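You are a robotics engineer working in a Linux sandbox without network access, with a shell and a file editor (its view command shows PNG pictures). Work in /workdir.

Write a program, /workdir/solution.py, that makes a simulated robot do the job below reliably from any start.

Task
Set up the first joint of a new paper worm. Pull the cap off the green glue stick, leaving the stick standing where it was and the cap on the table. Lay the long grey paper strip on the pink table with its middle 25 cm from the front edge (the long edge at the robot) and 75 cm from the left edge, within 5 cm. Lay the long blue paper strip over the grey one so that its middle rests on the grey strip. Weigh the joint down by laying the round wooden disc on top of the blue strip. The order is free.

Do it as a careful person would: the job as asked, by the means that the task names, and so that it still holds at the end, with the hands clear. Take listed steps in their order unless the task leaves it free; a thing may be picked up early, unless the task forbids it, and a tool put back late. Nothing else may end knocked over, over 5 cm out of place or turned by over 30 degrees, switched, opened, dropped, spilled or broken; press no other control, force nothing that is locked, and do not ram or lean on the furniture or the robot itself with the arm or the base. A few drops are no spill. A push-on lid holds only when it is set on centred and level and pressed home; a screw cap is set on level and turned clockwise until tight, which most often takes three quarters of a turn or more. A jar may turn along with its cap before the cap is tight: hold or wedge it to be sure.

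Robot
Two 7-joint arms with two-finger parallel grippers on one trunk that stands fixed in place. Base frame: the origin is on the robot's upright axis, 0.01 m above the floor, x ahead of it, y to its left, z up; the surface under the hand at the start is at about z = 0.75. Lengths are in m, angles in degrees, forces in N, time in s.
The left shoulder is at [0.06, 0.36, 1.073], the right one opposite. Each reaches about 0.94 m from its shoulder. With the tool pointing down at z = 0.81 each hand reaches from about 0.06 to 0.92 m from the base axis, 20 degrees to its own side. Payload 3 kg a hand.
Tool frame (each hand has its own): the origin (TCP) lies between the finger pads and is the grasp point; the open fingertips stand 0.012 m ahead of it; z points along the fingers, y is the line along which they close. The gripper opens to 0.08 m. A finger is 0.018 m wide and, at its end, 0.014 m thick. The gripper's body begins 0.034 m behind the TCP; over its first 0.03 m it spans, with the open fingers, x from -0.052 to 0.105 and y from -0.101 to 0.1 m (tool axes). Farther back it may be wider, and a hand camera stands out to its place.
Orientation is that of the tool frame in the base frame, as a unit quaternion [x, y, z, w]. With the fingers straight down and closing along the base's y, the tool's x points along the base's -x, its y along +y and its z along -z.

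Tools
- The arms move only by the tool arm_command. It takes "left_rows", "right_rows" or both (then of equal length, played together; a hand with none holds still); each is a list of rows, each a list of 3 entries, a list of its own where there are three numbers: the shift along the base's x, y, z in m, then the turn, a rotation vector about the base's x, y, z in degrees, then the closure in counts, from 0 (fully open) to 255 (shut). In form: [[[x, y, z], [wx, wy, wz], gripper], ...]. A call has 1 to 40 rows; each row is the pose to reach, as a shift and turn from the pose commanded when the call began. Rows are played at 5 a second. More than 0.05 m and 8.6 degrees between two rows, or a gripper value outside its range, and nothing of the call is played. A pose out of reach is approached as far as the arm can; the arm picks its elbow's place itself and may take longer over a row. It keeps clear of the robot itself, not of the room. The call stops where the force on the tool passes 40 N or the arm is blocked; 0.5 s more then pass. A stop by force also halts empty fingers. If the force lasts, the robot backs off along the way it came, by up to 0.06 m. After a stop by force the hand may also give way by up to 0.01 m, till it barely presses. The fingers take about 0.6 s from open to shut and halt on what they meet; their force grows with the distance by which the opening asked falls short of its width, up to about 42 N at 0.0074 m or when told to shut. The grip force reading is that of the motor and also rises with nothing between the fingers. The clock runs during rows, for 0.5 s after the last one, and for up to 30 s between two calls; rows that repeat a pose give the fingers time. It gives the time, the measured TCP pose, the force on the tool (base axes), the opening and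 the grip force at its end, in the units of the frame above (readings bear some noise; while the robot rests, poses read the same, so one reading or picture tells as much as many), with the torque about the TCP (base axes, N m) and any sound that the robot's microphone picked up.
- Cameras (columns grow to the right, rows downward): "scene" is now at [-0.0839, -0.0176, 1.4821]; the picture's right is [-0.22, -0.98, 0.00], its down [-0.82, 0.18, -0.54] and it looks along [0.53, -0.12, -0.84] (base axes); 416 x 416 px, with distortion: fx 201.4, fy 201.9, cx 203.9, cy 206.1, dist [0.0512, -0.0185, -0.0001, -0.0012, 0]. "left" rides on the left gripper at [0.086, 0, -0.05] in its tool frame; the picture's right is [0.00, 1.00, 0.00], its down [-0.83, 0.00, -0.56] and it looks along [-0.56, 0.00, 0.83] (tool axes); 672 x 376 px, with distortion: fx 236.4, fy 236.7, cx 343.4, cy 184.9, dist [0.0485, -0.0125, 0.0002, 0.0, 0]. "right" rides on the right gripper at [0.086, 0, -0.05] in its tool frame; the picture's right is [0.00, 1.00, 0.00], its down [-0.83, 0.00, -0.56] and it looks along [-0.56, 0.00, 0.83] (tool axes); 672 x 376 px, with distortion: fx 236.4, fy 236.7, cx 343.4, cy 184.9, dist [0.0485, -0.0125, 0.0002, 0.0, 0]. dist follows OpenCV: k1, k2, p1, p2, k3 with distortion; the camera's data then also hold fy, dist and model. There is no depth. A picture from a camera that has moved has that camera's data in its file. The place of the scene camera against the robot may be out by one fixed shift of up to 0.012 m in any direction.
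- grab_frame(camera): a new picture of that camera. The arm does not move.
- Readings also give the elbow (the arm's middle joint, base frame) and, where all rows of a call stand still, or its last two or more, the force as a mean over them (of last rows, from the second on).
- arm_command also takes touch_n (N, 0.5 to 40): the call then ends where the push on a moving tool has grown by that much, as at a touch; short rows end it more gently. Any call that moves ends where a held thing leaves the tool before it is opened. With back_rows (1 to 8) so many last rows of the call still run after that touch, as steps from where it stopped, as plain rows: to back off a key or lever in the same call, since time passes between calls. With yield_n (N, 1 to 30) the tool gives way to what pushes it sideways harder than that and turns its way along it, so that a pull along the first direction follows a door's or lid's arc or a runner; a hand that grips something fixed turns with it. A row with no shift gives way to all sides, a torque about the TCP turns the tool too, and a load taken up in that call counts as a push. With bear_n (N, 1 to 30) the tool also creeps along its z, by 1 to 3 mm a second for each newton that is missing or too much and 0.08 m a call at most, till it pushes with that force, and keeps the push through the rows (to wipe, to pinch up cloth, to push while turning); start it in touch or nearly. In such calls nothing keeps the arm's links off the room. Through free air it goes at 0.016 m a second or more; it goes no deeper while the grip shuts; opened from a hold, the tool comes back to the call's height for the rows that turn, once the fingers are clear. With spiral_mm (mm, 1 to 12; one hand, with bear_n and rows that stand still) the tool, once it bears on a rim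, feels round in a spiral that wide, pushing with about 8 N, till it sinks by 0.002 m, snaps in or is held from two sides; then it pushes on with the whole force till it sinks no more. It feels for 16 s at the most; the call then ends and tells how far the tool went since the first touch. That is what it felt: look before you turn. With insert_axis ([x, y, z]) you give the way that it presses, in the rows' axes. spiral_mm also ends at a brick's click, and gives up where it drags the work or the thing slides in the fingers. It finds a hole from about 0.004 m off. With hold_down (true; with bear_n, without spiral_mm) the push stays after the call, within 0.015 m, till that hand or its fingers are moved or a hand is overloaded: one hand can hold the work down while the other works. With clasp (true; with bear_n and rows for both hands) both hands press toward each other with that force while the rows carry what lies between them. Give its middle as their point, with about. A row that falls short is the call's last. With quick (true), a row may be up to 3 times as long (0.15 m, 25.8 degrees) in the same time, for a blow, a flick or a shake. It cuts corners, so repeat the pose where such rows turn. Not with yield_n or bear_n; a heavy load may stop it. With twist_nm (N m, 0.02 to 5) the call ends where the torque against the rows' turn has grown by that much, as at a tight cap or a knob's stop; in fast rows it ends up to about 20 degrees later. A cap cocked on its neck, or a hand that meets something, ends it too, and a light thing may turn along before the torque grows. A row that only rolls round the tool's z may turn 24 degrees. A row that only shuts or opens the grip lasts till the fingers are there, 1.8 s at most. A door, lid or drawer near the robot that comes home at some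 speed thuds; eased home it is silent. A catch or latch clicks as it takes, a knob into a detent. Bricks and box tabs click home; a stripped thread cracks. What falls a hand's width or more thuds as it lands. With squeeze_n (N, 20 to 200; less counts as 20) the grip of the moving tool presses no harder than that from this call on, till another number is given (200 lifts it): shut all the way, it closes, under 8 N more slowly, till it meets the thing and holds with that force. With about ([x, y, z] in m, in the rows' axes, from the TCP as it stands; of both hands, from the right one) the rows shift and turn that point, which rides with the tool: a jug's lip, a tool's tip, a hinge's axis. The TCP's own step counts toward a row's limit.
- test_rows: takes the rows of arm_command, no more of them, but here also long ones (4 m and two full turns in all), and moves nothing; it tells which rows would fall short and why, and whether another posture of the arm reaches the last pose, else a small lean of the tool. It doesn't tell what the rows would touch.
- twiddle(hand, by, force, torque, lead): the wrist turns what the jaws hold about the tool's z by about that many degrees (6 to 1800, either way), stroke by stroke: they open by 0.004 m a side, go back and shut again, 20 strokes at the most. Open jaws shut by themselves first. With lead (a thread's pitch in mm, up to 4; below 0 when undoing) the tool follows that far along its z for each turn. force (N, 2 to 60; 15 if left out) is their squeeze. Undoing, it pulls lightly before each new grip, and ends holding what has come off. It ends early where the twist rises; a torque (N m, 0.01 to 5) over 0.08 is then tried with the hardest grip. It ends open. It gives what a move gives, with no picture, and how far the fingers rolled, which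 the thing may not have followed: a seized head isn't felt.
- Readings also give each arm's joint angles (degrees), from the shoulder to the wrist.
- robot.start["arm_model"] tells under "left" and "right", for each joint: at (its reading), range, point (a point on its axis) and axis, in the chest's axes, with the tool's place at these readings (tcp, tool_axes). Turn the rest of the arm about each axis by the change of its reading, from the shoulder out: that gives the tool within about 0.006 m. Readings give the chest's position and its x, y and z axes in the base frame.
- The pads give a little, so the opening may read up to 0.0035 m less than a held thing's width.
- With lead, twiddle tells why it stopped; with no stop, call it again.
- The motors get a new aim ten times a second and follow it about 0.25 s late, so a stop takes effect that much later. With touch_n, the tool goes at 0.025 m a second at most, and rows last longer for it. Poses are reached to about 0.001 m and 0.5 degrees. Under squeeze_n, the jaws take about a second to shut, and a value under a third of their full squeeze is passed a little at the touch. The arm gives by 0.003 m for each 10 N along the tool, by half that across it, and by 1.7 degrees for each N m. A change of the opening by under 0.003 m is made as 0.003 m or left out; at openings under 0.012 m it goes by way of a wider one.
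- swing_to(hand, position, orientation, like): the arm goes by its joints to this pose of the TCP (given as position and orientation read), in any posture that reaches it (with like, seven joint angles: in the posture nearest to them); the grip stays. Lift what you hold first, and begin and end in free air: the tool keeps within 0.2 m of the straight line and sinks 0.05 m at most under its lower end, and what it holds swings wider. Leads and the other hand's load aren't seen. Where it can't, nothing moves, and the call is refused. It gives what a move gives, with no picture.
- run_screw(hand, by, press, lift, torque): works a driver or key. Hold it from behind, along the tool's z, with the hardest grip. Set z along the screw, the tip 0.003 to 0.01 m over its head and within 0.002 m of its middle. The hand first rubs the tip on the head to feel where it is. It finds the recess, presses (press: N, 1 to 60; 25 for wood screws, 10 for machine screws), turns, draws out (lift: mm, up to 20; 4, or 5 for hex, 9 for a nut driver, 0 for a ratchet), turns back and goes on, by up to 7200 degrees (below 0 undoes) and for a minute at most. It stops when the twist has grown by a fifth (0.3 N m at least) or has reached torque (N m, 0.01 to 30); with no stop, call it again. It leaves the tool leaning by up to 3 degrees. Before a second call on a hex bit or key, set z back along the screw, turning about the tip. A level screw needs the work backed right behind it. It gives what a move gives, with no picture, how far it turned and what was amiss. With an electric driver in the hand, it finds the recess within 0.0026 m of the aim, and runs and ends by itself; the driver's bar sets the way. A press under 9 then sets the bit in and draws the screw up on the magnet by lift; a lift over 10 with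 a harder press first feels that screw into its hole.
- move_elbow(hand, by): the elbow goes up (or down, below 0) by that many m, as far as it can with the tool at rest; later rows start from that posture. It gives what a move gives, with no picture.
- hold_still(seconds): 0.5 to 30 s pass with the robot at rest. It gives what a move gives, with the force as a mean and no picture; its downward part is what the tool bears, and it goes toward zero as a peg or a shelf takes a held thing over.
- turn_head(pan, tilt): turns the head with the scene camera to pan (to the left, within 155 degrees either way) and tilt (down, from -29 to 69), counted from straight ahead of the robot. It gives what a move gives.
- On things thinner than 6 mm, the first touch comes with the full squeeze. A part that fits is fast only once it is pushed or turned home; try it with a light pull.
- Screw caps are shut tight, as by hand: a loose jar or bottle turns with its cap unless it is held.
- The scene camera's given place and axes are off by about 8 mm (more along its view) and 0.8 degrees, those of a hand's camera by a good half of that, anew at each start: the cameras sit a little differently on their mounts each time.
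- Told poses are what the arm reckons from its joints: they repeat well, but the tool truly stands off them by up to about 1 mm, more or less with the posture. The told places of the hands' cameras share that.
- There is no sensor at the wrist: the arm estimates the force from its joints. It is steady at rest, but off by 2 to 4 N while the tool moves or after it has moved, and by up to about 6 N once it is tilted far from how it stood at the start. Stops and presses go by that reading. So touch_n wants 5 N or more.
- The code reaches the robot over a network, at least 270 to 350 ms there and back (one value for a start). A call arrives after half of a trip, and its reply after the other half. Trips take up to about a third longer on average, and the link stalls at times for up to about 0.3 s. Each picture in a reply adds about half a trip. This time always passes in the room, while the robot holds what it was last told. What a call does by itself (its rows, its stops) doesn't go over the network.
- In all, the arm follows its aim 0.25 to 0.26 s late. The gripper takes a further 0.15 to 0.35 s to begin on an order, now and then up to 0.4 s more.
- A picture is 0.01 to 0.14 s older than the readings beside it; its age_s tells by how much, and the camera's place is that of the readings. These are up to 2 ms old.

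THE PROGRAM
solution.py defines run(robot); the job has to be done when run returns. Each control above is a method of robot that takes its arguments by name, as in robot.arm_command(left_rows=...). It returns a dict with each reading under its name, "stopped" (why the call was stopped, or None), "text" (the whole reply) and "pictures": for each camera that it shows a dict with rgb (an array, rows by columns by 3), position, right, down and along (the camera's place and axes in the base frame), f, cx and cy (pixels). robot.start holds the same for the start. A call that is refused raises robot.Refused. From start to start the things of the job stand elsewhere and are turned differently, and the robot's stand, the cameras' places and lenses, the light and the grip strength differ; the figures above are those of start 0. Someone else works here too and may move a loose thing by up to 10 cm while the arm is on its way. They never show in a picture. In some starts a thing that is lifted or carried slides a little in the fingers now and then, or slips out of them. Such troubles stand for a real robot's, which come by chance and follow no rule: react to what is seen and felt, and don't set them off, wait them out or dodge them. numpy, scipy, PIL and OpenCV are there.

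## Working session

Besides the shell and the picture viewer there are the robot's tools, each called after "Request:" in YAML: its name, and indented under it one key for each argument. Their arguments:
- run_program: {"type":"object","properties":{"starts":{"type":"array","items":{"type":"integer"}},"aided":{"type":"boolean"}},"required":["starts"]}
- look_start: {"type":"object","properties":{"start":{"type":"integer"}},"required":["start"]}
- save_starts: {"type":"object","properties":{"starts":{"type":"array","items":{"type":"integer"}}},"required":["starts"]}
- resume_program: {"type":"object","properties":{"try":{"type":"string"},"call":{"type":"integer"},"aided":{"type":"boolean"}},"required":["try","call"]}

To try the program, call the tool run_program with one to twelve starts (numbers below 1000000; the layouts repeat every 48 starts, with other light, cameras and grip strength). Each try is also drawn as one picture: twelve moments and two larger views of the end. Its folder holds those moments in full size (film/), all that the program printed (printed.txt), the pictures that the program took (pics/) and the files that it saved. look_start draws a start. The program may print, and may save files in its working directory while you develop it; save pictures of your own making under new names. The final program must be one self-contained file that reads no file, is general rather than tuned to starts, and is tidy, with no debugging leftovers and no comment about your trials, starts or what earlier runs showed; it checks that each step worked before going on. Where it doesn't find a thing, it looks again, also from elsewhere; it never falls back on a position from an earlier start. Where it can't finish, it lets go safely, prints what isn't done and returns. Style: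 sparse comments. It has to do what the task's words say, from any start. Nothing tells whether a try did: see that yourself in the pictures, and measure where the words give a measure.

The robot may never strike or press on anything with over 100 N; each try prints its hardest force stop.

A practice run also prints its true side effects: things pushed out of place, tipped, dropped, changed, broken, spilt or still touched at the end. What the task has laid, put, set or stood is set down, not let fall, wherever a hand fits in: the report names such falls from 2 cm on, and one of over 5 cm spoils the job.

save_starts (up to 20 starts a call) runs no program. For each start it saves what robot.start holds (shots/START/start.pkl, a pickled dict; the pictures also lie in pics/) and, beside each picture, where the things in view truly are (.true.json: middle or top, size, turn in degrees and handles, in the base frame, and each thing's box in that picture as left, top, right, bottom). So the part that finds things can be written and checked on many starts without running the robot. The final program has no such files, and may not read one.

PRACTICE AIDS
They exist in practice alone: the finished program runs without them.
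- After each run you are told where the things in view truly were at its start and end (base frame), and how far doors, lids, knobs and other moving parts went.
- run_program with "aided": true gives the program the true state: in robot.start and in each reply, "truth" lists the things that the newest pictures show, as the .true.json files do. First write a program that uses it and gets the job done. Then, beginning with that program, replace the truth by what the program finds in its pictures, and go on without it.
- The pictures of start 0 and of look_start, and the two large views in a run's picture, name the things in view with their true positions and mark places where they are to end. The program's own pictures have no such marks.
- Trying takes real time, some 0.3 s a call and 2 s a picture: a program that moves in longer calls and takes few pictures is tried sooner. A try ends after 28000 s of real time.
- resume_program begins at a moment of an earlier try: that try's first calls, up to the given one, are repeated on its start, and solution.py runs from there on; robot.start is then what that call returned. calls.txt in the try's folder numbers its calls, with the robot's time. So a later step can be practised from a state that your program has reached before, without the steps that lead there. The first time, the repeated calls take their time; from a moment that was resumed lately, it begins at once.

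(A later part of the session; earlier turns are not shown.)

Request:
run_program:
  starts: [0,1,4,9,18,31]
  aided: true

```text
start 0: the program ran to its end; ended at 712 s after 330 calls; force stops 0; side effects: none; picture: runs/012_start0/film.png
truly, at the start (base frame, m): glue stick middle [0.71, -0.187, 0.793], turned -94.0 degrees; paper strip middle [0.84, 0.257, 0.751], its own corners [[0.983, 0.217, 0.751], [0.708, 0.326, 0.754], [0.698, 0.298, 0.754], [0.973, 0.19, 0.751]], 100% lying open; pink craft table top [0.763, 0.13, 0.75], turned -94.0 degrees; paper strip middle [0.77, -0.016, 0.751], its own corners [[0.87, 0.095, 0.751], [0.653, -0.108, 0.751], [0.67, -0.128, 0.751], [0.887, 0.077, 0.751]], 100% lying open; wooden disc middle [0.364, -0.236, 0.753], turned 67.0 degrees; glue cap middle [0.71, -0.187, 0.824], turned -94.0 degrees; paper slip middle [0.621, -0.381, 0.75], its own corners [[0.584, -0.328, 0.75], [0.584, -0.433, 0.75], [0.658, -0.433, 0.75], [0.658, -0.328, 0.75]], 100% lying open; paper circle middle [0.64, -0.262, 0.75], its own corners [[0.622, -0.241, 0.75], [0.619, -0.279, 0.75], [0.657, -0.282, 0.75], [0.66, -0.244, 0.75]], 100% lying open; glue stick knob middle [0.71, -0.187, 0.756], turned to -0.0 degrees (shut 0.0, open 360.0); mixing dish middle [0.756, -0.39, 0.761], turned -94.0 degrees; paint brush middle [0.828, -0.299, 0.754], turned 0.0 degrees; paint brush middle [0.836, -0.262, 0.754], turned -12.0 degrees; jar cap middle [0.842, -0.062, 0.784], turned -94.0 degrees; jar cap middle [0.87, -0.039, 0.784], turned -94.0 degrees
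truly, at the end (base frame, m): glue stick middle [0.71, -0.187, 0.793], turned -94.0 degrees; paper strip middle [0.562, 0.137, 0.751], its own corners [[0.685, 0.054, 0.751], [0.458, 0.244, 0.753], [0.44, 0.22, 0.753], [0.667, 0.032, 0.751]], 100% lying open; pink craft table top [0.763, 0.13, 0.75], turned -94.0 degrees; paper strip middle [0.565, 0.139, 0.751], its own corners [[0.65, 0.262, 0.751], [0.461, 0.032, 0.751], [0.48, 0.015, 0.751], [0.669, 0.246, 0.751]], 100% lying open; wooden disc middle [0.364, -0.236, 0.753], turned 67.0 degrees; paper slip middle [0.621, -0.381, 0.75], its own corners [[0.584, -0.328, 0.75], [0.584, -0.433, 0.75], [0.658, -0.433, 0.75], [0.658, -0.328, 0.75]], 100% lying open; glue cap middle [0.71, -0.187, 0.824], turned -94.0 degrees; mixing dish middle [0.756, -0.39, 0.761], turned -94.0 degrees; paper circle middle [0.64, -0.262, 0.75], its own corners [[0.622, -0.241, 0.75], [0.619, -0.279, 0.75], [0.657, -0.282, 0.75], [0.66, -0.244, 0.75]], 100% lying open; glue stick knob middle [0.71, -0.187, 0.756], turned to -0.0 degrees (shut 0.0, open 360.0); paint brush middle [0.828, -0.299, 0.754], turned 0.0 degrees; paint brush middle [0.836, -0.262, 0.754], turned -12.0 degrees; small tray middle [0.893, -0.43, 0.757], turned -94.0 degrees; pen cap middle [0.665, 0.494, 0.756], turned -175.0 degrees
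truly, parts that move: glue stick knob turns from 0 (shut) to 360 (open) degrees: -0 at the start, -0 to -0 on the way, -0 at the end; peg's sprung half turns from 0 (shut) to 14 (open) degrees: -0 at the start, -0 to -0 on the way, -0 at the end; peg's sprung half turns from 0 (shut) to 14 (open) degrees: -0 at the start, -0 to -0 on the way, -0 at the end; peg's sprung half turns from 0 (shut) to 14 (open) degrees: -0 at the start, -0 to -0 on the way, -0 at the end; stapler head turns from 4 (shut) to 0 (open) degrees: 4 at the start, 4 to 4 on the way, 4 at the end
trouble: the left hand did not arrive (out of reach)
trouble: the left hand did not arrive (out of reach)
trouble: the left hand did not arrive (out of reach)
trouble: the left hand did not arrive (out of reach)
trouble: the left hand did not arrive (out of reach)
trouble: the left hand did not arrive (out of reach)
trouble: the left hand did not arrive (out of reach)
trouble: the left hand did not arrive (out of reach)
trouble: the left hand did not arrive (out of reach)
trouble: the left hand did not arrive (out of reach)
trouble: the left hand did not arrive (out of reach)
trouble: the left hand did not arrive (out of reach)
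trouble: the left hand did not arrive (out of reach)
not done: the cap is off the glue stick; the cap is on the table; the disc is on the joint

start 1: the program ran to its end; ended at 221 s after 111 calls; force stops 0; side effects: none; picture: runs/012_start1/film.png
truly, at the start (base frame, m): glue stick middle [0.661, -0.274, 0.809], turned -95.0 degrees; paper strip middle [0.795, 0.169, 0.767], its own corners [[0.938, 0.127, 0.767], [0.664, 0.239, 0.77], [0.654, 0.211, 0.77], [0.927, 0.1, 0.767]], 100% lying open; pink craft table top [0.717, 0.043, 0.766], turned -95.0 degrees; paper strip middle [0.722, -0.104, 0.767], its own corners [[0.824, 0.006, 0.767], [0.604, -0.195, 0.767], [0.621, -0.215, 0.767], [0.84, -0.013, 0.767]], 100% lying open; wooden disc middle [0.305, -0.159, 0.769], turned 122.0 degrees; glue cap middle [0.661, -0.274, 0.84], turned -95.0 degrees; paper circle middle [0.589, -0.348, 0.766], its own corners [[0.572, -0.328, 0.766], [0.569, -0.366, 0.766], [0.607, -0.369, 0.766], [0.61, -0.331, 0.766]], 100% lying open; glue stick knob middle [0.661, -0.274, 0.772], turned to -0.0 degrees (shut 0.0, open 360.0); paper slip middle [0.569, -0.467, 0.766], its own corners [[0.533, -0.414, 0.766], [0.532, -0.519, 0.766], [0.606, -0.52, 0.766], [0.607, -0.415, 0.766]], 100% lying open; mixing dish middle [0.704, -0.478, 0.777], turned -95.0 degrees; jar cap middle [0.822, -0.128, 0.801], turned -95.0 degrees; paint brush middle [0.786, -0.35, 0.77], turned -13.0 degrees; jar cap middle [0.8, -0.181, 0.801], turned -95.0 degrees; paint brush middle [0.778, -0.388, 0.77], turned -1.0 degrees; jar cap middle [0.794, -0.151, 0.801], turned -95.0 degrees; paint jar middle [0.822, -0.128, 0.786], turned -95.0 degrees
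truly, at the end (base frame, m): glue stick middle [0.661, -0.274, 0.809], turned -95.0 degrees; paper strip middle [0.515, 0.052, 0.767], its own corners [[0.637, -0.033, 0.767], [0.412, 0.16, 0.769], [0.394, 0.137, 0.769], [0.618, -0.056, 0.767]], 100% lying open; pink craft table top [0.717, 0.043, 0.766], turned -95.0 degrees; paper strip middle [0.514, 0.054, 0.767], its own corners [[0.602, 0.175, 0.767], [0.408, -0.051, 0.767], [0.427, -0.068, 0.767], [0.621, 0.158, 0.767]], 100% lying open; wooden disc middle [0.512, 0.055, 0.77], turned 88.0 degrees; paper slip middle [0.569, -0.467, 0.766], its own corners [[0.533, -0.414, 0.766], [0.532, -0.519, 0.766], [0.606, -0.52, 0.766], [0.607, -0.415, 0.766]], 100% lying open; glue middle [0.661, -0.274, 0.813], slid to -0.0 (shut 0.0, open 0.004); paper circle middle [0.589, -0.348, 0.766], its own corners [[0.572, -0.328, 0.766], [0.569, -0.366, 0.766], [0.607, -0.369, 0.766], [0.61, -0.331, 0.766]], 100% lying open; mixing dish middle [0.704, -0.478, 0.777], turned -95.0 degrees; glue stick knob middle [0.661, -0.274, 0.772], turned to 0.0 degrees (shut 0.0, open 360.0); paint brush middle [0.778, -0.388, 0.77], turned -1.0 degrees; paint brush middle [0.786, -0.35, 0.77], turned -13.0 degrees; glue cap middle [0.61, -0.178, 0.778], turned -93.0 degrees; googly eye middle [0.828, -0.506, 0.772], turned 45.0 degrees; googly eye middle [0.829, -0.545, 0.772], turned 115.0 degrees; small tray middle [0.841, -0.519, 0.773], turned -95.0 degrees
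truly, parts that move: glue stick knob turns from 0 (shut) to 360 (open) degrees: -0 at the start, -0 to -0 on the way, 0 at the end; peg's sprung half turns from 0 (shut) to 14 (open) degrees: -0 at the start, -0 to -0 on the way, -0 at the end; peg's sprung half turns from 0 (shut) to 14 (open) degrees: -0 at the start, -0 to -0 on the way, -0 at the end; stapler head turns from 4 (shut) to 0 (open) degrees: 4 at the start, 4 to 4 on the way, 4 at the end; peg's sprung half turns from 0 (shut) to 14 (open) degrees: -0 at the start, -0 to -0 on the way, -0 at the end; glue slides from 0 (shut) to 4 (open) mm: -0 at the start, -0 to -0 on the way, -0 at the end
done

start 4: the program ran to its end; ended at 223 s after 116 calls; force stops 0; side effects: none; picture: runs/012_start4/film.png
truly, at the start (base frame, m): glue stick middle [0.646, -0.262, 0.81], turned -92.0 degrees; paper strip middle [0.761, 0.187, 0.768], its own corners [[0.905, 0.151, 0.768], [0.626, 0.251, 0.771], [0.617, 0.222, 0.77], [0.896, 0.124, 0.768]], 100% lying open; pink craft table top [0.688, 0.057, 0.767], turned -92.0 degrees; paper strip middle [0.7, -0.089, 0.768], its own corners [[0.796, 0.026, 0.768], [0.587, -0.186, 0.768], [0.604, -0.204, 0.768], [0.814, 0.008, 0.768]], 100% lying open; wooden disc middle [0.562, -0.247, 0.77], turned 144.0 degrees; glue cap middle [0.646, -0.262, 0.841], turned -92.0 degrees; paper circle middle [0.578, -0.339, 0.767], its own corners [[0.56, -0.32, 0.767], [0.559, -0.358, 0.767], [0.597, -0.359, 0.767], [0.598, -0.321, 0.767]], 100% lying open; paper slip middle [0.564, -0.459, 0.767], its own corners [[0.525, -0.408, 0.767], [0.529, -0.513, 0.767], [0.603, -0.51, 0.767], [0.599, -0.405, 0.767]], 100% lying open; glue stick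 knob middle [0.646, -0.262, 0.773], turned to -0.0 degrees (shut 0.0, open 360.0); pen cap middle [0.577, 0.417, 0.773], turned -173.0 degrees; mixing dish middle [0.699, -0.464, 0.778], turned -92.0 degrees; peg's sprung half middle [0.674, 0.442, 0.778], turned to -0.0 degrees (shut 0.0, open 14.0); clothes peg middle [0.672, 0.448, 0.771], turned -72.0 degrees; felt pen middle [0.571, 0.47, 0.773], turned -173.0 degrees; paint brush middle [0.775, -0.332, 0.771], turned -10.0 degrees; paint brush middle [0.768, -0.37, 0.771], turned 2.0 degrees
truly, at the end (base frame, m): glue stick middle [0.647, -0.262, 0.81], turned -92.0 degrees; paper strip middle [0.491, 0.055, 0.767], its own corners [[0.614, -0.028, 0.768], [0.387, 0.161, 0.769], [0.368, 0.138, 0.769], [0.596, -0.051, 0.768]], 100% lying open; pink craft table top [0.688, 0.057, 0.767], turned -92.0 degrees; paper strip middle [0.49, 0.057, 0.767], its own corners [[0.577, 0.179, 0.768], [0.385, -0.049, 0.768], [0.404, -0.066, 0.768], [0.596, 0.162, 0.768]], 100% lying open; wooden disc middle [0.488, 0.056, 0.771], turned 122.0 degrees; paper slip middle [0.564, -0.459, 0.767], its own corners [[0.525, -0.408, 0.767], [0.529, -0.513, 0.767], [0.603, -0.51, 0.767], [0.599, -0.405, 0.767]], 100% lying open; glue middle [0.647, -0.262, 0.813], slid to -0.0 (shut 0.0, open 0.004); paper circle middle [0.578, -0.339, 0.767], its own corners [[0.56, -0.32, 0.767], [0.559, -0.358, 0.767], [0.597, -0.359, 0.767], [0.598, -0.321, 0.767]], 100% lying open; mixing dish middle [0.699, -0.464, 0.778], turned -92.0 degrees; glue stick knob middle [0.647, -0.262, 0.773], turned to 0.0 degrees (shut 0.0, open 360.0); paint brush middle [0.768, -0.37, 0.771], turned 2.0 degrees; paint brush middle [0.775, -0.332, 0.771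], turned -10.0 degrees; googly eye middle [0.824, -0.486, 0.772], turned 48.0 degrees; glue cap middle [0.493, -0.035, 0.778], turned 145.0 degrees; googly eye middle [0.827, -0.524, 0.772], turned 118.0 degrees; small tray middle [0.838, -0.499, 0.774], turned -92.0 degrees
truly, parts that move: glue stick knob turns from 0 (shut) to 360 (open) degrees: -0 at the start, -0 to -0 on the way, 0 at the end; peg's sprung half turns from 0 (shut) to 14 (open) degrees: -0 at the start, -0 to -0 on the way, -0 at the end; peg's sprung half turns from 0 (shut) to 14 (open) degrees: -0 at the start, -0 to -0 on the way, -0 at the end; peg's sprung half turns from 0 (shut) to 14 (open) degrees: -0 at the start, -0 to -0 on the way, -0 at the end; stapler head turns from 4 (shut) to 0 (open) degrees: 4 at the start, 4 to 4 on the way, 4 at the end; glue slides from 0 (shut) to 4 (open) mm: -0 at the start, -0 to -0 on the way, -0 at the end
trouble: the left hand did not arrive (stopped in row 7 (left hand): the held thing left the tool; the commanded pose is now the measured one)
not done: the cap is on the table

start 9: the program ran to its end; ended at 269 s after 137 calls; force stops 0; side effects: none; picture: runs/012_start9/film.png
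truly, at the start (base frame, m): glue stick middle [0.701, -0.172, 0.804], turned -85.0 degrees; paper strip middle [0.763, 0.287, 0.762], its own corners [[0.91, 0.268, 0.762], [0.622, 0.335, 0.765], [0.616, 0.306, 0.764], [0.904, 0.24, 0.761]], 100% lying open; pink craft table top [0.705, 0.15, 0.761], turned -85.0 degrees; paper strip middle [0.734, 0.006, 0.761], its own corners [[0.817, 0.131, 0.762], [0.633, -0.103, 0.761], [0.652, -0.12, 0.761], [0.836, 0.115, 0.762]], 100% lying open; wooden disc middle [0.571, 0.016, 0.764], turned -102.0 degrees; glue cap middle [0.701, -0.172, 0.835], turned -85.0 degrees; paper circle middle [0.642, -0.257, 0.761], its own corners [[0.622, -0.239, 0.761], [0.625, -0.277, 0.761], [0.663, -0.274, 0.761], [0.66, -0.236, 0.761]], 100% lying open; paper slip middle [0.642, -0.377, 0.761], its own corners [[0.597, -0.331, 0.761], [0.613, -0.434, 0.761], [0.686, -0.423, 0.761], [0.67, -0.32, 0.761]], 100% lying open; glue stick knob middle [0.701, -0.172, 0.767], turned to -0.0 degrees (shut 0.0, open 360.0); pen cap middle [0.554, 0.494, 0.767], turned -167.0 degrees; peg's sprung half middle [0.647, 0.53, 0.772], turned to -0.0 degrees (shut 0.0, open 14.0); clothes peg middle [0.645, 0.536, 0.765], turned -65.0 degrees; mixing dish middle [0.776, -0.366, 0.771], turned -85.0 degrees; felt pen middle [0.541, 0.547, 0.767], turned -167.0 degrees; paint brush middle [0.836, -0.227, 0.764], turned -3.0 degrees; paint brush middle [0.834, -0.265, 0.764], turned 9.0 degrees
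truly, at the end (base frame, m): glue stick middle [0.7, -0.172, 0.804], turned -85.0 degrees; paper strip middle [0.499, 0.137, 0.761], its own corners [[0.635, 0.079, 0.762], [0.376, 0.222, 0.763], [0.363, 0.195, 0.763], [0.622, 0.053, 0.762]], 100% lying open; pink craft table top [0.705, 0.15, 0.761], turned -85.0 degrees; paper strip middle [0.501, 0.137, 0.761], its own corners [[0.563, 0.273, 0.762], [0.418, 0.013, 0.761], [0.44, 0.0, 0.761], [0.585, 0.26, 0.762]], 100% lying open; wooden disc middle [0.501, 0.137, 0.764], turned -107.0 degrees; paper slip middle [0.642, -0.377, 0.761], its own corners [[0.597, -0.331, 0.761], [0.613, -0.434, 0.761], [0.686, -0.423, 0.761], [0.67, -0.32, 0.761]], 100% lying open; paper circle middle [0.642, -0.257, 0.761], its own corners [[0.622, -0.239, 0.761], [0.625, -0.277, 0.761], [0.663, -0.274, 0.761], [0.66, -0.236, 0.761]], 100% lying open; mixing dish middle [0.776, -0.366, 0.771], turned -85.0 degrees; glue middle [0.7, -0.172, 0.807], slid to -0.0 (shut 0.0, open 0.004); glue stick knob middle [0.7, -0.172, 0.767], turned to 0.0 degrees (shut 0.0, open 360.0); paint brush middle [0.834, -0.265, 0.764], turned 9.0 degrees; paint brush middle [0.836, -0.227, 0.764], turned -3.0 degrees; googly eye middle [0.903, -0.374, 0.766], turned 55.0 degrees; glue cap middle [0.662, -0.094, 0.772], turned -88.0 degrees; googly eye middle [0.91, -0.412, 0.766], turned 125.0 degrees; small tray middle [0.918, -0.385, 0.768], turned -85.0 degrees
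truly, parts that move: glue stick knob turns from 0 (shut) to 360 (open) degrees: -0 at the start, -0 to -0 on the way, 0 at the end; peg's sprung half turns from 0 (shut) to 14 (open) degrees: -0 at the start, -0 to -0 on the way, -0 at the end; peg's sprung half turns from 0 (shut) to 14 (open) degrees: -0 at the start, -0 to -0 on the way, -0 at the end; peg's sprung half turns from 0 (shut) to 14 (open) degrees: -0 at the start, -0 to -0 on the way, -0 at the end; stapler head turns from 4 (shut) to 0 (open) degrees: 4 at the start, 4 to 4 on the way, 4 at the end; glue slides from 0 (shut) to 4 (open) mm: -0 at the start, -0 to -0 on the way, -0 at the end
trouble: no room to cross the strips
done

start 18: the program ran to its end; ended at 334 s after 184 calls; force stops 0; side effects: none; picture: runs/012_start18/film.png
truly, at the start (base frame, m): glue stick middle [0.727, -0.189, 0.793], turned -95.0 degrees; paper strip middle [0.866, 0.253, 0.751], its own corners [[1.008, 0.21, 0.751], [0.735, 0.324, 0.754], [0.724, 0.296, 0.754], [0.997, 0.183, 0.751]], 100% lying open; pink craft table top [0.786, 0.127, 0.75], turned -95.0 degrees; paper strip middle [0.79, -0.019, 0.751], its own corners [[0.893, 0.09, 0.751], [0.672, -0.109, 0.751], [0.688, -0.129, 0.751], [0.909, 0.071, 0.751]], 100% lying open; wooden disc middle [0.566, -0.262, 0.753], turned -172.0 degrees; glue cap middle [0.727, -0.189, 0.824], turned -95.0 degrees; paper circle middle [0.655, -0.262, 0.75], its own corners [[0.638, -0.242, 0.75], [0.635, -0.28, 0.75], [0.672, -0.283, 0.75], [0.676, -0.245, 0.75]], 100% lying open; paper slip middle [0.634, -0.381, 0.75], its own corners [[0.598, -0.328, 0.75], [0.596, -0.433, 0.75], [0.67, -0.434, 0.75], [0.672, -0.329, 0.75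]], 100% lying open; glue stick knob middle [0.727, -0.189, 0.756], turned to -0.0 degrees (shut 0.0, open 360.0); mixing dish middle [0.769, -0.393, 0.761], turned -95.0 degrees
truly, at the end (base frame, m): glue stick middle [0.728, -0.188, 0.793], turned -95.0 degrees; paper strip middle [0.572, 0.127, 0.751], its own corners [[0.688, 0.035, 0.751], [0.476, 0.241, 0.753], [0.456, 0.219, 0.753], [0.668, 0.013, 0.751]], 100% lying open; pink craft table top [0.786, 0.127, 0.75], turned -95.0 degrees; paper strip middle [0.585, 0.125, 0.751], its own corners [[0.693, 0.229, 0.751], [0.463, 0.039, 0.751], [0.479, 0.019, 0.751], [0.708, 0.209, 0.751]], 100% lying open; wooden disc middle [0.579, 0.128, 0.754], turned -144.0 degrees; glue cap middle [0.648, -0.104, 0.762], turned -104.0 degrees; paper slip middle [0.634, -0.381, 0.75], its own corners [[0.598, -0.328, 0.75], [0.596, -0.433, 0.75], [0.67, -0.434, 0.75], [0.672, -0.329, 0.75]], 100% lying open; paper circle middle [0.655, -0.262, 0.75], its own corners [[0.638, -0.242, 0.75], [0.635, -0.28, 0.75], [0.672, -0.283, 0.75], [0.676, -0.245, 0.75]], 100% lying open
truly, parts that move: glue stick knob turns from 0 (shut) to 360 (open) degrees: -0 at the start, -0 to -0 on the way, 0 at the end; peg's sprung half turns from 0 (shut) to 14 (open) degrees: -0 at the start, -0 to -0 on the way, -0 at the end; peg's sprung half turns from 0 (shut) to 14 (open) degrees: -0 at the start, -0 to -0 on the way, -0 at the end; peg's sprung half turns from 0 (shut) to 14 (open) degrees: -0 at the start, -0 to -0 on the way, -0 at the end; stapler head turns from 4 (shut) to 0 (open) degrees: 4 at the start, 4 to 4 on the way, 4 at the end; staple magazine turns from 0 (shut) to 7 (open) degrees: 7 at the start, 7 to 7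 on the way, 7 at the end; glue slides from 0 (shut) to 4 (open) mm: 0 at the start, 0 to 0 on the way, 0 at the end
trouble: the right hand did not arrive (stopped in row 19 (right hand): the held thing left the tool; the commanded pose is now the measured one)
done

start 31: the program ran to its end; ended at 392 s after 200 calls; force stops 0; side effects: none; picture: runs/012_start31/film.png
truly, at the start (base frame, m): glue stick middle [0.629, -0.25, 0.809], turned -94.0 degrees; paper strip middle [0.761, 0.193, 0.767], its own corners [[0.904, 0.152, 0.767], [0.629, 0.263, 0.77], [0.619, 0.235, 0.769], [0.894, 0.125, 0.766]], 100% lying open; pink craft table top [0.683, 0.067, 0.766], turned -94.0 degrees; paper strip middle [0.69, -0.08, 0.766], its own corners [[0.791, 0.031, 0.767], [0.572, -0.172, 0.766], [0.589, -0.191, 0.766], [0.807, 0.012, 0.767]], 100% lying open; wooden disc middle [0.437, 0.045, 0.769], turned 160.0 degrees; glue cap middle [0.629, -0.25, 0.84], turned -94.0 degrees; glue stick knob middle [0.629, -0.25, 0.772], turned to -0.0 degrees (shut 0.0, open 360.0); paper circle middle [0.558, -0.325, 0.766], its own corners [[0.541, -0.304, 0.766], [0.538, -0.342, 0.766], [0.576, -0.345, 0.766], [0.579, -0.307, 0.766]], 100% lying open; paint brush middle [0.754, -0.326, 0.769], turned -12.0 degrees; mixing dish middle [0.674, -0.454, 0.776], turned -94.0 degrees; paint brush middle [0.747, -0.363, 0.769], turned 0.0 degrees; paper slip middle [0.539, -0.444, 0.766], its own corners [[0.502, -0.391, 0.766], [0.502, -0.496, 0.766], [0.576, -0.496, 0.766], [0.576, -0.391, 0.766]], 100% lying open; jar cap middle [0.768, -0.156, 0.8], turned -94.0 degrees; jar cap middle [0.762, -0.126, 0.8], turned -94.0 degrees; paint jar middle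 [0.768, -0.156, 0.785], turned -94.0 degrees; jar cap middle [0.791, -0.136, 0.8], turned -94.0 degrees
truly, at the end (base frame, m): glue stick middle [0.628, -0.25, 0.809], turned -94.0 degrees; paper strip middle [0.481, 0.067, 0.766], its own corners [[0.612, -0.003, 0.767], [0.367, 0.162, 0.768], [0.351, 0.137, 0.768], [0.597, -0.028, 0.767]], 100% lying open; pink craft table top [0.683, 0.067, 0.766], turned -94.0 degrees; paper strip middle [0.481, 0.071, 0.766], its own corners [[0.553, 0.202, 0.767], [0.389, -0.047, 0.766], [0.41, -0.062, 0.766], [0.574, 0.188, 0.767]], 100% lying open; wooden disc middle [0.478, 0.072, 0.769], turned 162.0 degrees; paper slip middle [0.539, -0.444, 0.766], its own corners [[0.502, -0.391, 0.766], [0.502, -0.496, 0.766], [0.576, -0.496, 0.766], [0.576, -0.391, 0.766]], 100% lying open; mixing dish middle [0.674, -0.454, 0.776], turned -94.0 degrees; glue middle [0.628, -0.25, 0.812], slid to -0.0 (shut 0.0, open 0.004); paper circle middle [0.558, -0.325, 0.766], its own corners [[0.541, -0.304, 0.766], [0.538, -0.342, 0.766], [0.576, -0.345, 0.766], [0.579, -0.307, 0.766]], 100% lying open; glue stick knob middle [0.628, -0.25, 0.772], turned to 0.0 degrees (shut 0.0, open 360.0); paint brush middle [0.747, -0.363, 0.769], turned 0.0 degrees; paint brush middle [0.754, -0.326, 0.769], turned -12.0 degrees; googly eye middle [0.798, -0.482, 0.771], turned 46.0 degrees; googly eye middle [0.799, -0.52, 0.771], turned 116.0 degrees; small tray middle [0.811, -0.495, 0.773], turned -94.0 degrees; googly eye middle [0.827, -0.468, 0.771], turned -94.0 degrees
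truly, parts that move: glue stick knob turns from 0 (shut) to 360 (open) degrees: -0 at the start, -0 to -0 on the way, 0 at the end; peg's sprung half turns from 0 (shut) to 14 (open) degrees: -0 at the start, -0 to -0 on the way, -0 at the end; peg's sprung half turns from 0 (shut) to 14 (open) degrees: -0 at the start, -0 to -0 on the way, -0 at the end; peg's sprung half turns from 0 (shut) to 14 (open) degrees: -0 at the start, -0 to -0 on the way, -0 at the end; stapler head turns from 4 (shut) to 0 (open) degrees: 4 at the start, 4 to 4 on the way, 4 at the end; staple magazine turns from 0 (shut) to 7 (open) degrees: 7 at the start, 7 to 7 on the way, 7 at the end; glue slides from 0 (shut) to 4 (open) mm: -0 at the start, -0 to -0 on the way, -0 at the end
trouble: the disc is not between the fingers
trouble: the left hand did not arrive (stopped in row 9 (left hand): the held thing left the tool; the commanded pose is now the measured one)
done
```

```bash
cd /workdir && cat > dev/tl.sh <<'EOF'
# tl.sh run before after maxcount
grep -v snapshot runs/$1/log.txt | cut -c1-150 | grep -B${2:-6} -A${3:-0} -m${4:-9} '>> trouble'
EOF
echo == 0; sh dev/tl.sh 012_start0 5 0 2; echo == 4; sh dev/tl.sh 012_start4 18 6; echo == 9; sh dev/tl.sh 012_start9 22 ; echo == 18;  sh dev/tl.sh 012_start18 10 3; echo == 31; sh dev/tl.sh 012_start31 10 3
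```

```text
== 0
57 125.0 bridge/rise/go l [0.562, 0.1407, 0.7752] [1.1, 0.5, -1.1] 0.0796  
      TRUE grey [0.562, 0.137, 0.751] 0.753
58 126.4 bridge/rise/go l [0.5613, 0.1412, 0.8892] [1.5, -1.1, -0.4] 0.0796  
60 128.9 bridge/look/stand_back l [0.4997, 0.1907, 0.9995] [1.6, 0.8, 0.6] 0.0796  
62 132.3 move_disc/hover/go l [0.3886, -0.1572, 0.9098] [1.8, -0.5, -0.4] 0.0796  
  >> trouble: the left hand did not arrive (out of reach)
--
65 141.0 survey/tour r [0.3799, -0.1793, 1.1001] [0.8, -0.7, 0.0] 0.0801  
67 144.7 survey/tour r [0.5804, -0.4201, 1.0499] [2.4, 0.4, -3.5] 0.0801  
69 148.7 survey/tour l [0.5439, 0.2466, 1.1191] [1.1, 1.4, -0.6] 0.0796  
71 153.1 move_disc/hover/park/go r [0.3305, -0.2786, 1.0297] [1.6, -0.6, 0.8] 0.0801  
72 156.7 move_disc/hover/go l [0.3884, -0.1575, 0.9089] [1.4, 0.0, 0.0] 0.0796  
  >> trouble: the left hand did not arrive (out of reach)
== 4
79 None uncap/plan_pull/reaches r None None None  every row is in reach
80 None uncap/plan_pull/reaches l None None None  every row is in reach
81 153.5 uncap/go r [0.681, -0.3198, 0.9159] [1.6, -2.2, 4.5] 0.0597  
83 155.8 uncap/go r [0.6704, -0.3037, 0.8354] [1.2, -2.1, 4.5] 0.0597  
85 158.9 uncap/go r [0.6484, -0.2639, 0.8157] [0.5, -4.0, 3.5] 0.0597  
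86 160.9 uncap/grip r [0.6484, -0.2643, 0.8156] [0.4, -4.1, 3.3] 0.0209  
87 166.2 uncap/go l [0.6266, -0.2291, 0.8452] [-0.3, -2.2, -1.8] 0.06  
88 168.3 uncap/go l [0.6471, -0.2633, 0.8452] [0.0, -0.8, -2.1] 0.06  
89 170.2 uncap/pull/grip l [0.6471, -0.2628, 0.8445] [-0.6, 0.6, -1.6] 0.0235  
90 174.2 uncap/pull l [0.6469, -0.2633, 0.8751] [-0.6, -0.5, -0.9] 0.0235  
      TRUE glue cap [0.646, -0.262, 0.871] 0
92 177.2 uncap/set_cap_down/go l [0.5972, -0.1815, 0.8448] [1.3, -2.0, 0.4] 0.0 stopped in row 7 (left hand): the held thing left the tool; the comman
      TRUE glue cap [0.493, -0.035, 0.778] 180
93 178.8 uncap/release_stick/feel_down r [0.6485, -0.2645, 0.8158] [-1.0, -1.4, 4.3] 0.0209 stopped in row 4 (right hand): the force on the tool chang
94 180.3 uncap/release_stick/grip r [0.6485, -0.2644, 0.8157] [-1.0, -1.1, 3.4] 0.0299  
95 181.9 uncap/release_stick/grip r [0.6485, -0.2644, 0.8158] [-0.8, -1.1, 3.3] 0.06  
96 184.2 uncap/release_stick/go r [0.6727, -0.3077, 0.836] [1.1, -1.9, 2.9] 0.06  
97 185.7 uncap/release_stick/go r [0.6781, -0.3164, 0.9157] [0.7, -0.5, 1.1] 0.06  
  >> trouble: the left hand did not arrive (stopped in row 7 (left hand): the held thing left the tool; the commanded pose is now the measured one)
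98 187.0 let_go/grip l [0.5971, -0.1815, 0.8446] [1.0, -1.5, -1.4] 0.08  
99 188.6 let_go l [0.5963, -0.1808, 0.9078] [0.8, -1.8, -1.7] 0.08  
100 190.1 let_go/grip r [0.6783, -0.3163, 0.916] [1.0, -1.2, 1.1] 0.08  
101 195.2 survey/tour l [0.4195, 0.2999, 1.1003] [1.4, -3.2, 0.5] 0.08  
103 199.0 survey/tour r [0.3795, -0.1802, 1.0997] [0.7, -2.6, 1.4] 0.08  
105 202.6 survey/tour r [0.5794, -0.4203, 1.0496] [-1.6, -3.7, 2.8] 0.08  
== 9
73 147.0 bridge/rise/go l [0.505, 0.1385, 0.7859] [0.2, -0.2, 0.4] 0.0799  
74 148.5 bridge/rise/go l [0.5055, 0.1383, 0.9005] [-0.3, 0.5, -1.2] 0.0799  
76 150.9 bridge/look/stand_back l [0.437, 0.1798, 1.0108] [-0.3, -0.9, 0.2] 0.0799  
78 154.2 move_disc/hover/go l [0.494, -0.1355, 0.9011] [-0.2, 1.0, 0.1] 0.0799  
80 156.9 move_disc/go l [0.4958, -0.1329, 0.7867] [0.0, -0.4, -0.9] 0.0799  
82 158.5 move_disc/go l [0.4956, -0.1336, 0.7822] [-1.0, -0.3, -0.1] 0.0799  
83 161.4 move_disc/feel_down l [0.4962, -0.1336, 0.7727] [-0.7, -0.6, 0.1] 0.0799 stopped in row 9 (left hand): the force on the tool changed by as mu
84 162.4 move_disc/go l [0.4963, -0.1336, 0.7727] [-0.7, -0.6, 0.4] 0.0799  
85 164.3 move_disc/grip l [0.4959, -0.1335, 0.7728] [-0.6, -0.2, 0.3] 0.058  
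86 165.7 move_disc/go l [0.4956, -0.1331, 0.7872] [0.3, 0.0, -1.5] 0.058  
      TRUE wooden disc [0.495, -0.134, 0.778] 0
87 169.6 move_disc/go l [0.5071, 0.1379, 0.7869] [0.1, 0.6, 0.7] 0.058  
      TRUE wooden disc [0.507, 0.137, 0.778] 0
88 172.8 move_disc/feel_down l [0.5078, 0.1383, 0.7737] [0.2, -0.2, 2.8] 0.058 stopped in row 12 (left hand): the force on the tool changed by as muc 
      TRUE wooden disc [0.507, 0.138, 0.764] 0
89 174.5 move_disc/grip l [0.5078, 0.1384, 0.7738] [0.2, -0.3, 1.4] 0.072  
      TRUE grey [0.499, 0.137, 0.761] 0.763
      TRUE blue [0.501, 0.137, 0.761] 0.762
      TRUE wooden disc [0.501, 0.137, 0.764] 0
90 175.9 move_disc/rise/go l [0.5076, 0.1385, 0.7857] [0.5, 0.3, -0.5] 0.072  
91 177.4 move_disc/rise/go l [0.5073, 0.1391, 0.9009] [-0.7, -0.2, -0.1] 0.072  
93 179.8 move_disc/look/stand_back l [0.4858, 0.216, 1.0111] [0.3, -0.9, 0.2] 0.072  
  >> trouble: no room to cross the strips
== 18
59 114.4 move_disc/hover/go r [0.565, -0.2603, 0.8909] [0.3, -1.0, -1.1] 0.08  
61 116.9 move_disc/go r [0.5659, -0.2605, 0.7766] [-0.6, -1.1, -0.5] 0.08  
63 118.4 move_disc/go r [0.5682, -0.2609, 0.7719] [-0.3, -0.6, 2.0] 0.08  
64 121.2 move_disc/feel_down r [0.5679, -0.2604, 0.7629] [0.0, -0.6, -0.1] 0.08 stopped in row 9 (right hand): the force on the tool changed by as muc
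65 122.2 move_disc/go r [0.568, -0.2603, 0.763] [0.1, -0.5, -0.2] 0.08  
66 124.7 move_disc/grip r [0.5679, -0.2603, 0.7629] [0.2, -0.1, -0.7] 0.058  
67 126.0 move_disc/go r [0.568, -0.2603, 0.7765] [-0.9, -0.4, -1.8] 0.058  
      TRUE wooden disc [0.566, -0.261, 0.767] 0
68 130.5 move_disc/go r [0.5834, 0.0919, 0.7764] [-1.5, -1.4, 1.2] 0.0508 stopped in row 19 (right hand): the held thing left the tool; the comm 
      TRUE wooden disc [0.579, 0.053, 0.753] 0
  >> trouble: the right hand did not arrive (stopped in row 19 (right hand): the held thing left the tool; the commanded pose is now the measured one)
69 133.3 let_go/feel_down r [0.5837, 0.0921, 0.769] [0.2, -0.4, -0.2] 0.0 stopped in row 10 (right hand): the force on the tool changed by as mu 
70 135.3 let_go/grip r [0.5834, 0.0916, 0.769] [0.3, -1.4, -0.4] 0.08  
      TRUE wooden disc [0.579, 0.047, 0.753] 0
== 31
14 28.2 calibrate/go l [0.3975, 0.2983, 0.9179] [1.2, -1.2, -1.1] 0.0801  
15 31.7 calibrate/go r [0.3971, -0.1094, 0.8204] [0.7, 0.2, 1.2] 0.0801  
17 33.3 calibrate/go r [0.3978, -0.1101, 0.7998] [-2.0, -1.6, 2.0] 0.0801  
18 37.7 calibrate/feel_down r [0.3985, -0.1098, 0.7784] [0.2, -0.1, 1.8] 0.0801 stopped in row 17 (right hand): the force on the tool changed by as mu
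19 39.2 calibrate/feel_down r [0.3985, -0.1099, 0.7784] [0.2, -1.1, 2.2] 0.0801 stopped in row 3 (right hand): the force on the tool changed by as muc
20 40.8 calibrate/go r [0.3979, -0.1101, 0.9188] [-1.2, 1.5, -1.1] 0.0801  
21 44.9 clear_disc/move_disc/hover/park/go r [0.3298, -0.3495, 1.0462] [-1.3, 2.5, -0.2] 0.0801  
22 47.5 clear_disc/move_disc/hover/go l [0.4339, 0.0443, 0.9055] [1.0, -2.7, -1.3] 0.0801  
24 50.3 clear_disc/move_disc/go l [0.4364, 0.0468, 0.7923] [-0.1, -1.8, -0.8] 0.0801  
      TRUE wooden disc [0.412, -0.002, 0.769] 0
  >> trouble: the disc is not between the fingers
26 53.0 let_go l [0.4365, 0.0467, 0.9057] [0.9, -2.7, 1.1] 0.0801  
27 57.8 survey/tour l [0.4193, 0.3005, 1.0993] [-1.0, -4.8, -2.7] 0.0801  
29 60.6 survey/tour r [0.3795, -0.1798, 1.0999] [0.1, -0.8, 1.4] 0.0801  
--
94 187.3 move_disc/go l [0.3383, 0.0342, 0.7925] [0.1, -0.9, -1.9] 0.0801  
96 189.2 move_disc/go l [0.3391, 0.0339, 0.7872] [3.2, -2.1, -0.9] 0.0801  
97 191.8 move_disc/feel_down l [0.3388, 0.0337, 0.7781] [-0.3, -2.6, -1.5] 0.0801 stopped in row 9 (left hand): the force on the tool changed by as mu
98 193.6 move_disc/go l [0.3388, 0.0337, 0.7782] [-0.5, -2.6, -1.4] 0.0801  
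99 196.1 move_disc/grip l [0.3387, 0.0338, 0.7781] [-0.5, -2.6, -1.9] 0.0581  
100 197.6 move_disc/go l [0.3386, 0.0339, 0.7923] [1.0, -1.6, -4.2] 0.0581  
      TRUE wooden disc [0.338, 0.033, 0.783] 0
101 200.2 move_disc/go l [0.474, 0.0709, 0.7918] [-1.6, -2.9, -3.0] 0.0427 stopped in row 9 (left hand): the held thing left the tool; the comman 
      TRUE grey [0.485, 0.067, 0.766] 0.768
      TRUE wooden disc [0.464, 0.066, 0.769] 1
  >> trouble: the left hand did not arrive (stopped in row 9 (left hand): the held thing left the tool; the commanded pose is now the measured one)
102 202.6 let_go/feel_down l [0.4744, 0.0708, 0.7846] [0.2, -0.6, 0.9] 0.0 stopped in row 7 (left hand): the force on the tool changed by as much 
103 204.7 let_go/grip l [0.4743, 0.0708, 0.7844] [0.7, -0.8, 1.7] 0.0799  
      TRUE grey [0.525, 0.077, 0.766] 0.768
```

```bash
cd /workdir && grep -v snapshot runs/012_start31/log.txt | cut -c1-130 | sed -n '/^103 /,/uncap/p' | grep -v 'tour\|park\|rise'; echo; grep -v snapshot runs/012_start9/log.txt | cut -c1-130 | sed -n '/bridge.press/,/^73 /p'; grep -v snapshot runs/012_start0/log.txt | cut -c1-130 | grep -B3 -m8 trouble | tail -9; python3 - <<'EOF'
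import pickle
s,c=pickle.load(open('runs/012_start0/calls.pkl','rb'))
for i in (59,61,62,68):
    t=c[i][2]['text']; print(i+1,[l for l in t.split('\n') if l.startswith('left_joint') or l.startswith('left_elb') or not (l.startswith('left') or l.startswith('right') or l.startswith('chest') or l.startswith('head'))])
EOF
```

```text
103 204.7 let_go/grip l [0.4743, 0.0708, 0.7844] [0.7, -0.8, 1.7] 0.0799  
      TRUE grey [0.525, 0.077, 0.766] 0.768
      TRUE blue [0.525, 0.08, 0.766] 0.767
      TRUE wooden disc [0.504, 0.075, 0.769] 0
104 207.1 let_go l [0.4739, 0.0711, 0.9065] [-0.3, -2.2, -2.5] 0.0801  
122 246.4 clear_disc/move_disc/hover/go l [0.5005, 0.0754, 0.9058] [0.0, -2.6, 0.5] 0.0801  
124 249.2 clear_disc/move_disc/go l [0.5034, 0.0766, 0.7916] [1.5, -1.7, -1.3] 0.0801  
126 250.9 clear_disc/move_disc/go l [0.5047, 0.0753, 0.7871] [0.3, -0.1, -2.4] 0.0801  
127 253.7 clear_disc/move_disc/feel_down l [0.5052, 0.075, 0.7789] [0.5, -2.1, -2.8] 0.0801 stopped in row 9 (left hand): the forc
128 254.8 clear_disc/move_disc/go l [0.5046, 0.0753, 0.779] [1.3, -1.0, -3.5] 0.0801  
129 257.2 clear_disc/move_disc/grip l [0.5047, 0.0753, 0.7791] [1.4, -1.1, -4.2] 0.0581  
      TRUE grey [0.514, 0.074, 0.766] 0.768
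      TRUE blue [0.514, 0.078, 0.766] 0.767
130 258.7 clear_disc/move_disc/go l [0.5047, 0.0747, 0.792] [1.0, -2.7, -2.2] 0.0581  
      TRUE wooden disc [0.504, 0.074, 0.782] 0
131 261.0 clear_disc/move_disc/go l [0.3862, 0.0585, 0.7925] [0.7, -4.4, -1.5] 0.0581  
      TRUE wooden disc [0.386, 0.058, 0.782] 0
132 264.1 clear_disc/move_disc/feel_down l [0.3859, 0.0577, 0.7785] [0.3, -3.4, -0.7] 0.0581 stopped in row 11 (left hand): the fo
      TRUE wooden disc [0.385, 0.057, 0.769] 0
133 265.8 clear_disc/move_disc/grip l [0.3859, 0.0576, 0.7785] [0.3, -3.3, -0.6] 0.0722  
137 271.4 slide/hover/go l [0.5209, 0.0793, 0.9069] [-1.7, -2.7, -2.1] 0.0801  
139 274.2 slide/press/go l [0.516, 0.077, 0.7906] [1.3, -3.1, -1.1] 0.0801  
141 278.1 slide/press/feel_down l [0.5167, 0.0769, 0.7792] [0.4, -2.9, -0.9] 0.0801 stopped in row 12 (left hand): the force on th
142 279.5 slide/press/go l [0.5168, 0.0766, 0.7791] [0.1, -3.1, 6.1] 0.0801  
143 281.0 slide/drag/go l [0.4856, 0.0684, 0.7791] [4.9, -0.8, 8.6] 0.0801  
      TRUE grey [0.484, 0.065, 0.766] 0.768
      TRUE blue [0.484, 0.069, 0.766] 0.768
      TRUE grey [0.481, 0.067, 0.766] 0.768
      TRUE blue [0.481, 0.07, 0.766] 0.768
148 292.5 slide/hover/go r [0.5021, 0.0531, 0.9058] [-0.4, -0.1, 1.8] 0.0801  
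151 299.8 move_disc/hover/go l [0.3856, 0.0581, 0.9057] [-0.7, -2.4, -0.6] 0.0801  
153 302.6 move_disc/go l [0.3856, 0.0585, 0.7922] [-0.7, -2.4, -1.9] 0.0801  
155 304.2 move_disc/go l [0.386, 0.0571, 0.7876] [-1.1, -0.8, -2.9] 0.0801  
156 306.7 move_disc/feel_down l [0.3861, 0.0576, 0.778] [1.0, -2.3, -0.5] 0.0801 stopped in row 8 (left hand): the force on the to
157 307.9 move_disc/go l [0.3862, 0.0575, 0.7791] [-0.6, -2.8, -1.5] 0.0801  
158 310.2 move_disc/grip l [0.3862, 0.0575, 0.779] [-0.6, -2.7, -1.7] 0.0579  
159 311.7 move_disc/go l [0.3859, 0.0571, 0.7924] [2.0, -1.8, -3.8] 0.0579  
      TRUE wooden disc [0.385, 0.057, 0.782] 0
160 313.8 move_disc/go l [0.4782, 0.0723, 0.7928] [0.3, -3.9, -2.8] 0.0579  
      TRUE wooden disc [0.478, 0.072, 0.782] 0
161 316.9 move_disc/feel_down l [0.4782, 0.0724, 0.7795] [0.2, -2.0, -0.5] 0.0579 stopped in row 11 (left hand): the force on the 
      TRUE wooden disc [0.478, 0.072, 0.769] 0
162 318.6 move_disc/grip l [0.4783, 0.0724, 0.7795] [0.4, -2.0, -0.7] 0.0719  
166 324.1 move_disc/look/stand_back l [0.4633, 0.1491, 1.0164] [-0.7, -3.3, -3.6] 0.0719  

64 130.6 bridge/press/go l [0.6674, 0.0438, 0.7851] [-0.9, 1.0, -0.6] 0.0799  
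66 133.9 bridge/press/feel_down l [0.6679, 0.0439, 0.7738] [0.3, 0.3, 0.2] 0.0799 stopped in row 9 (left hand): the force on the t
67 135.4 bridge/press/go l [0.6684, 0.0436, 0.7736] [-1.4, 1.4, 9.1] 0.0799  
68 136.5 bridge/drag/go l [0.6678, 0.0411, 0.7738] [0.0, 2.8, 8.7] 0.0799  
      TRUE blue [0.668, 0.038, 0.761] 0.762
69 138.4 bridge/grip l [0.6673, 0.0402, 0.7738] [0.8, 0.4, 8.5] 0.07  
      TRUE blue [0.667, 0.037, 0.763] 0.778
71 143.6 bridge/drag/go l [0.5074, 0.1367, 0.7739] [0.7, -1.9, 9.3] 0.072  
      TRUE blue [0.508, 0.134, 0.763] 0.776
72 145.6 bridge/grip l [0.5074, 0.1367, 0.774] [-0.1, -0.7, 0.1] 0.0799  
      TRUE blue [0.508, 0.136, 0.761] 0.762
73 147.0 bridge/rise/go l [0.505, 0.1385, 0.7859] [0.2, -0.2, 0.4] 0.0799  
189 410.6 survey/tour r [0.6202, -0.3799, 1.07] [2.9, -0.4, -3.6] 0.0801  
191 414.6 survey/tour l [0.5839, 0.2862, 1.1394] [1.1, -0.8, -0.6] 0.0796  
193 420.4 uncap/park/go l [0.3538, 0.6371, 1.0495] [2.2, 0.0, 0.9] 0.0796  
  >> trouble: the left hand did not arrive (out of reach)
--
198 431.0 survey/tour r [0.5801, -0.4201, 1.0502] [2.9, 0.7, -4.6] 0.0801  
200 435.0 survey/tour l [0.5437, 0.2464, 1.1197] [1.9, 0.7, -0.6] 0.0796  
202 439.9 uncap/park/go l [0.3545, 0.6358, 1.0495] [1.6, 1.4, 0.0] 0.0796  
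  >> trouble: the left hand did not arrive (out of reach)
60 ['time_s: 128.9', 'left_joint angles: [-15.5, -9.3, 36.2, 138.5, 7.4, 49.5, -24.0]', 'left_elbow: [0.087, 0.3171, 1.3961]']
62 ['time_s: 132.3', 'left_joint angles: [16.5, 30.8, 44.2, 111.5, -27.8, 49.4, 0.1]', 'left_elbow: [0.2467, 0.2438, 1.3139]']
63 ['time_s: 137.8', 'left_joint angles: [-32.4, -35.2, 26.4, 141.8, 13.7, 70.3, 82.7]', 'left_elbow: [-0.0231, 0.2641, 1.374]']
69 ['time_s: 148.7', 'left_joint angles: [-14.3, -10.4, 25.7, 121.5, 5.2, 70.2, 16.4]', 'left_elbow: [0.084, 0.3289, 1.397]']
```

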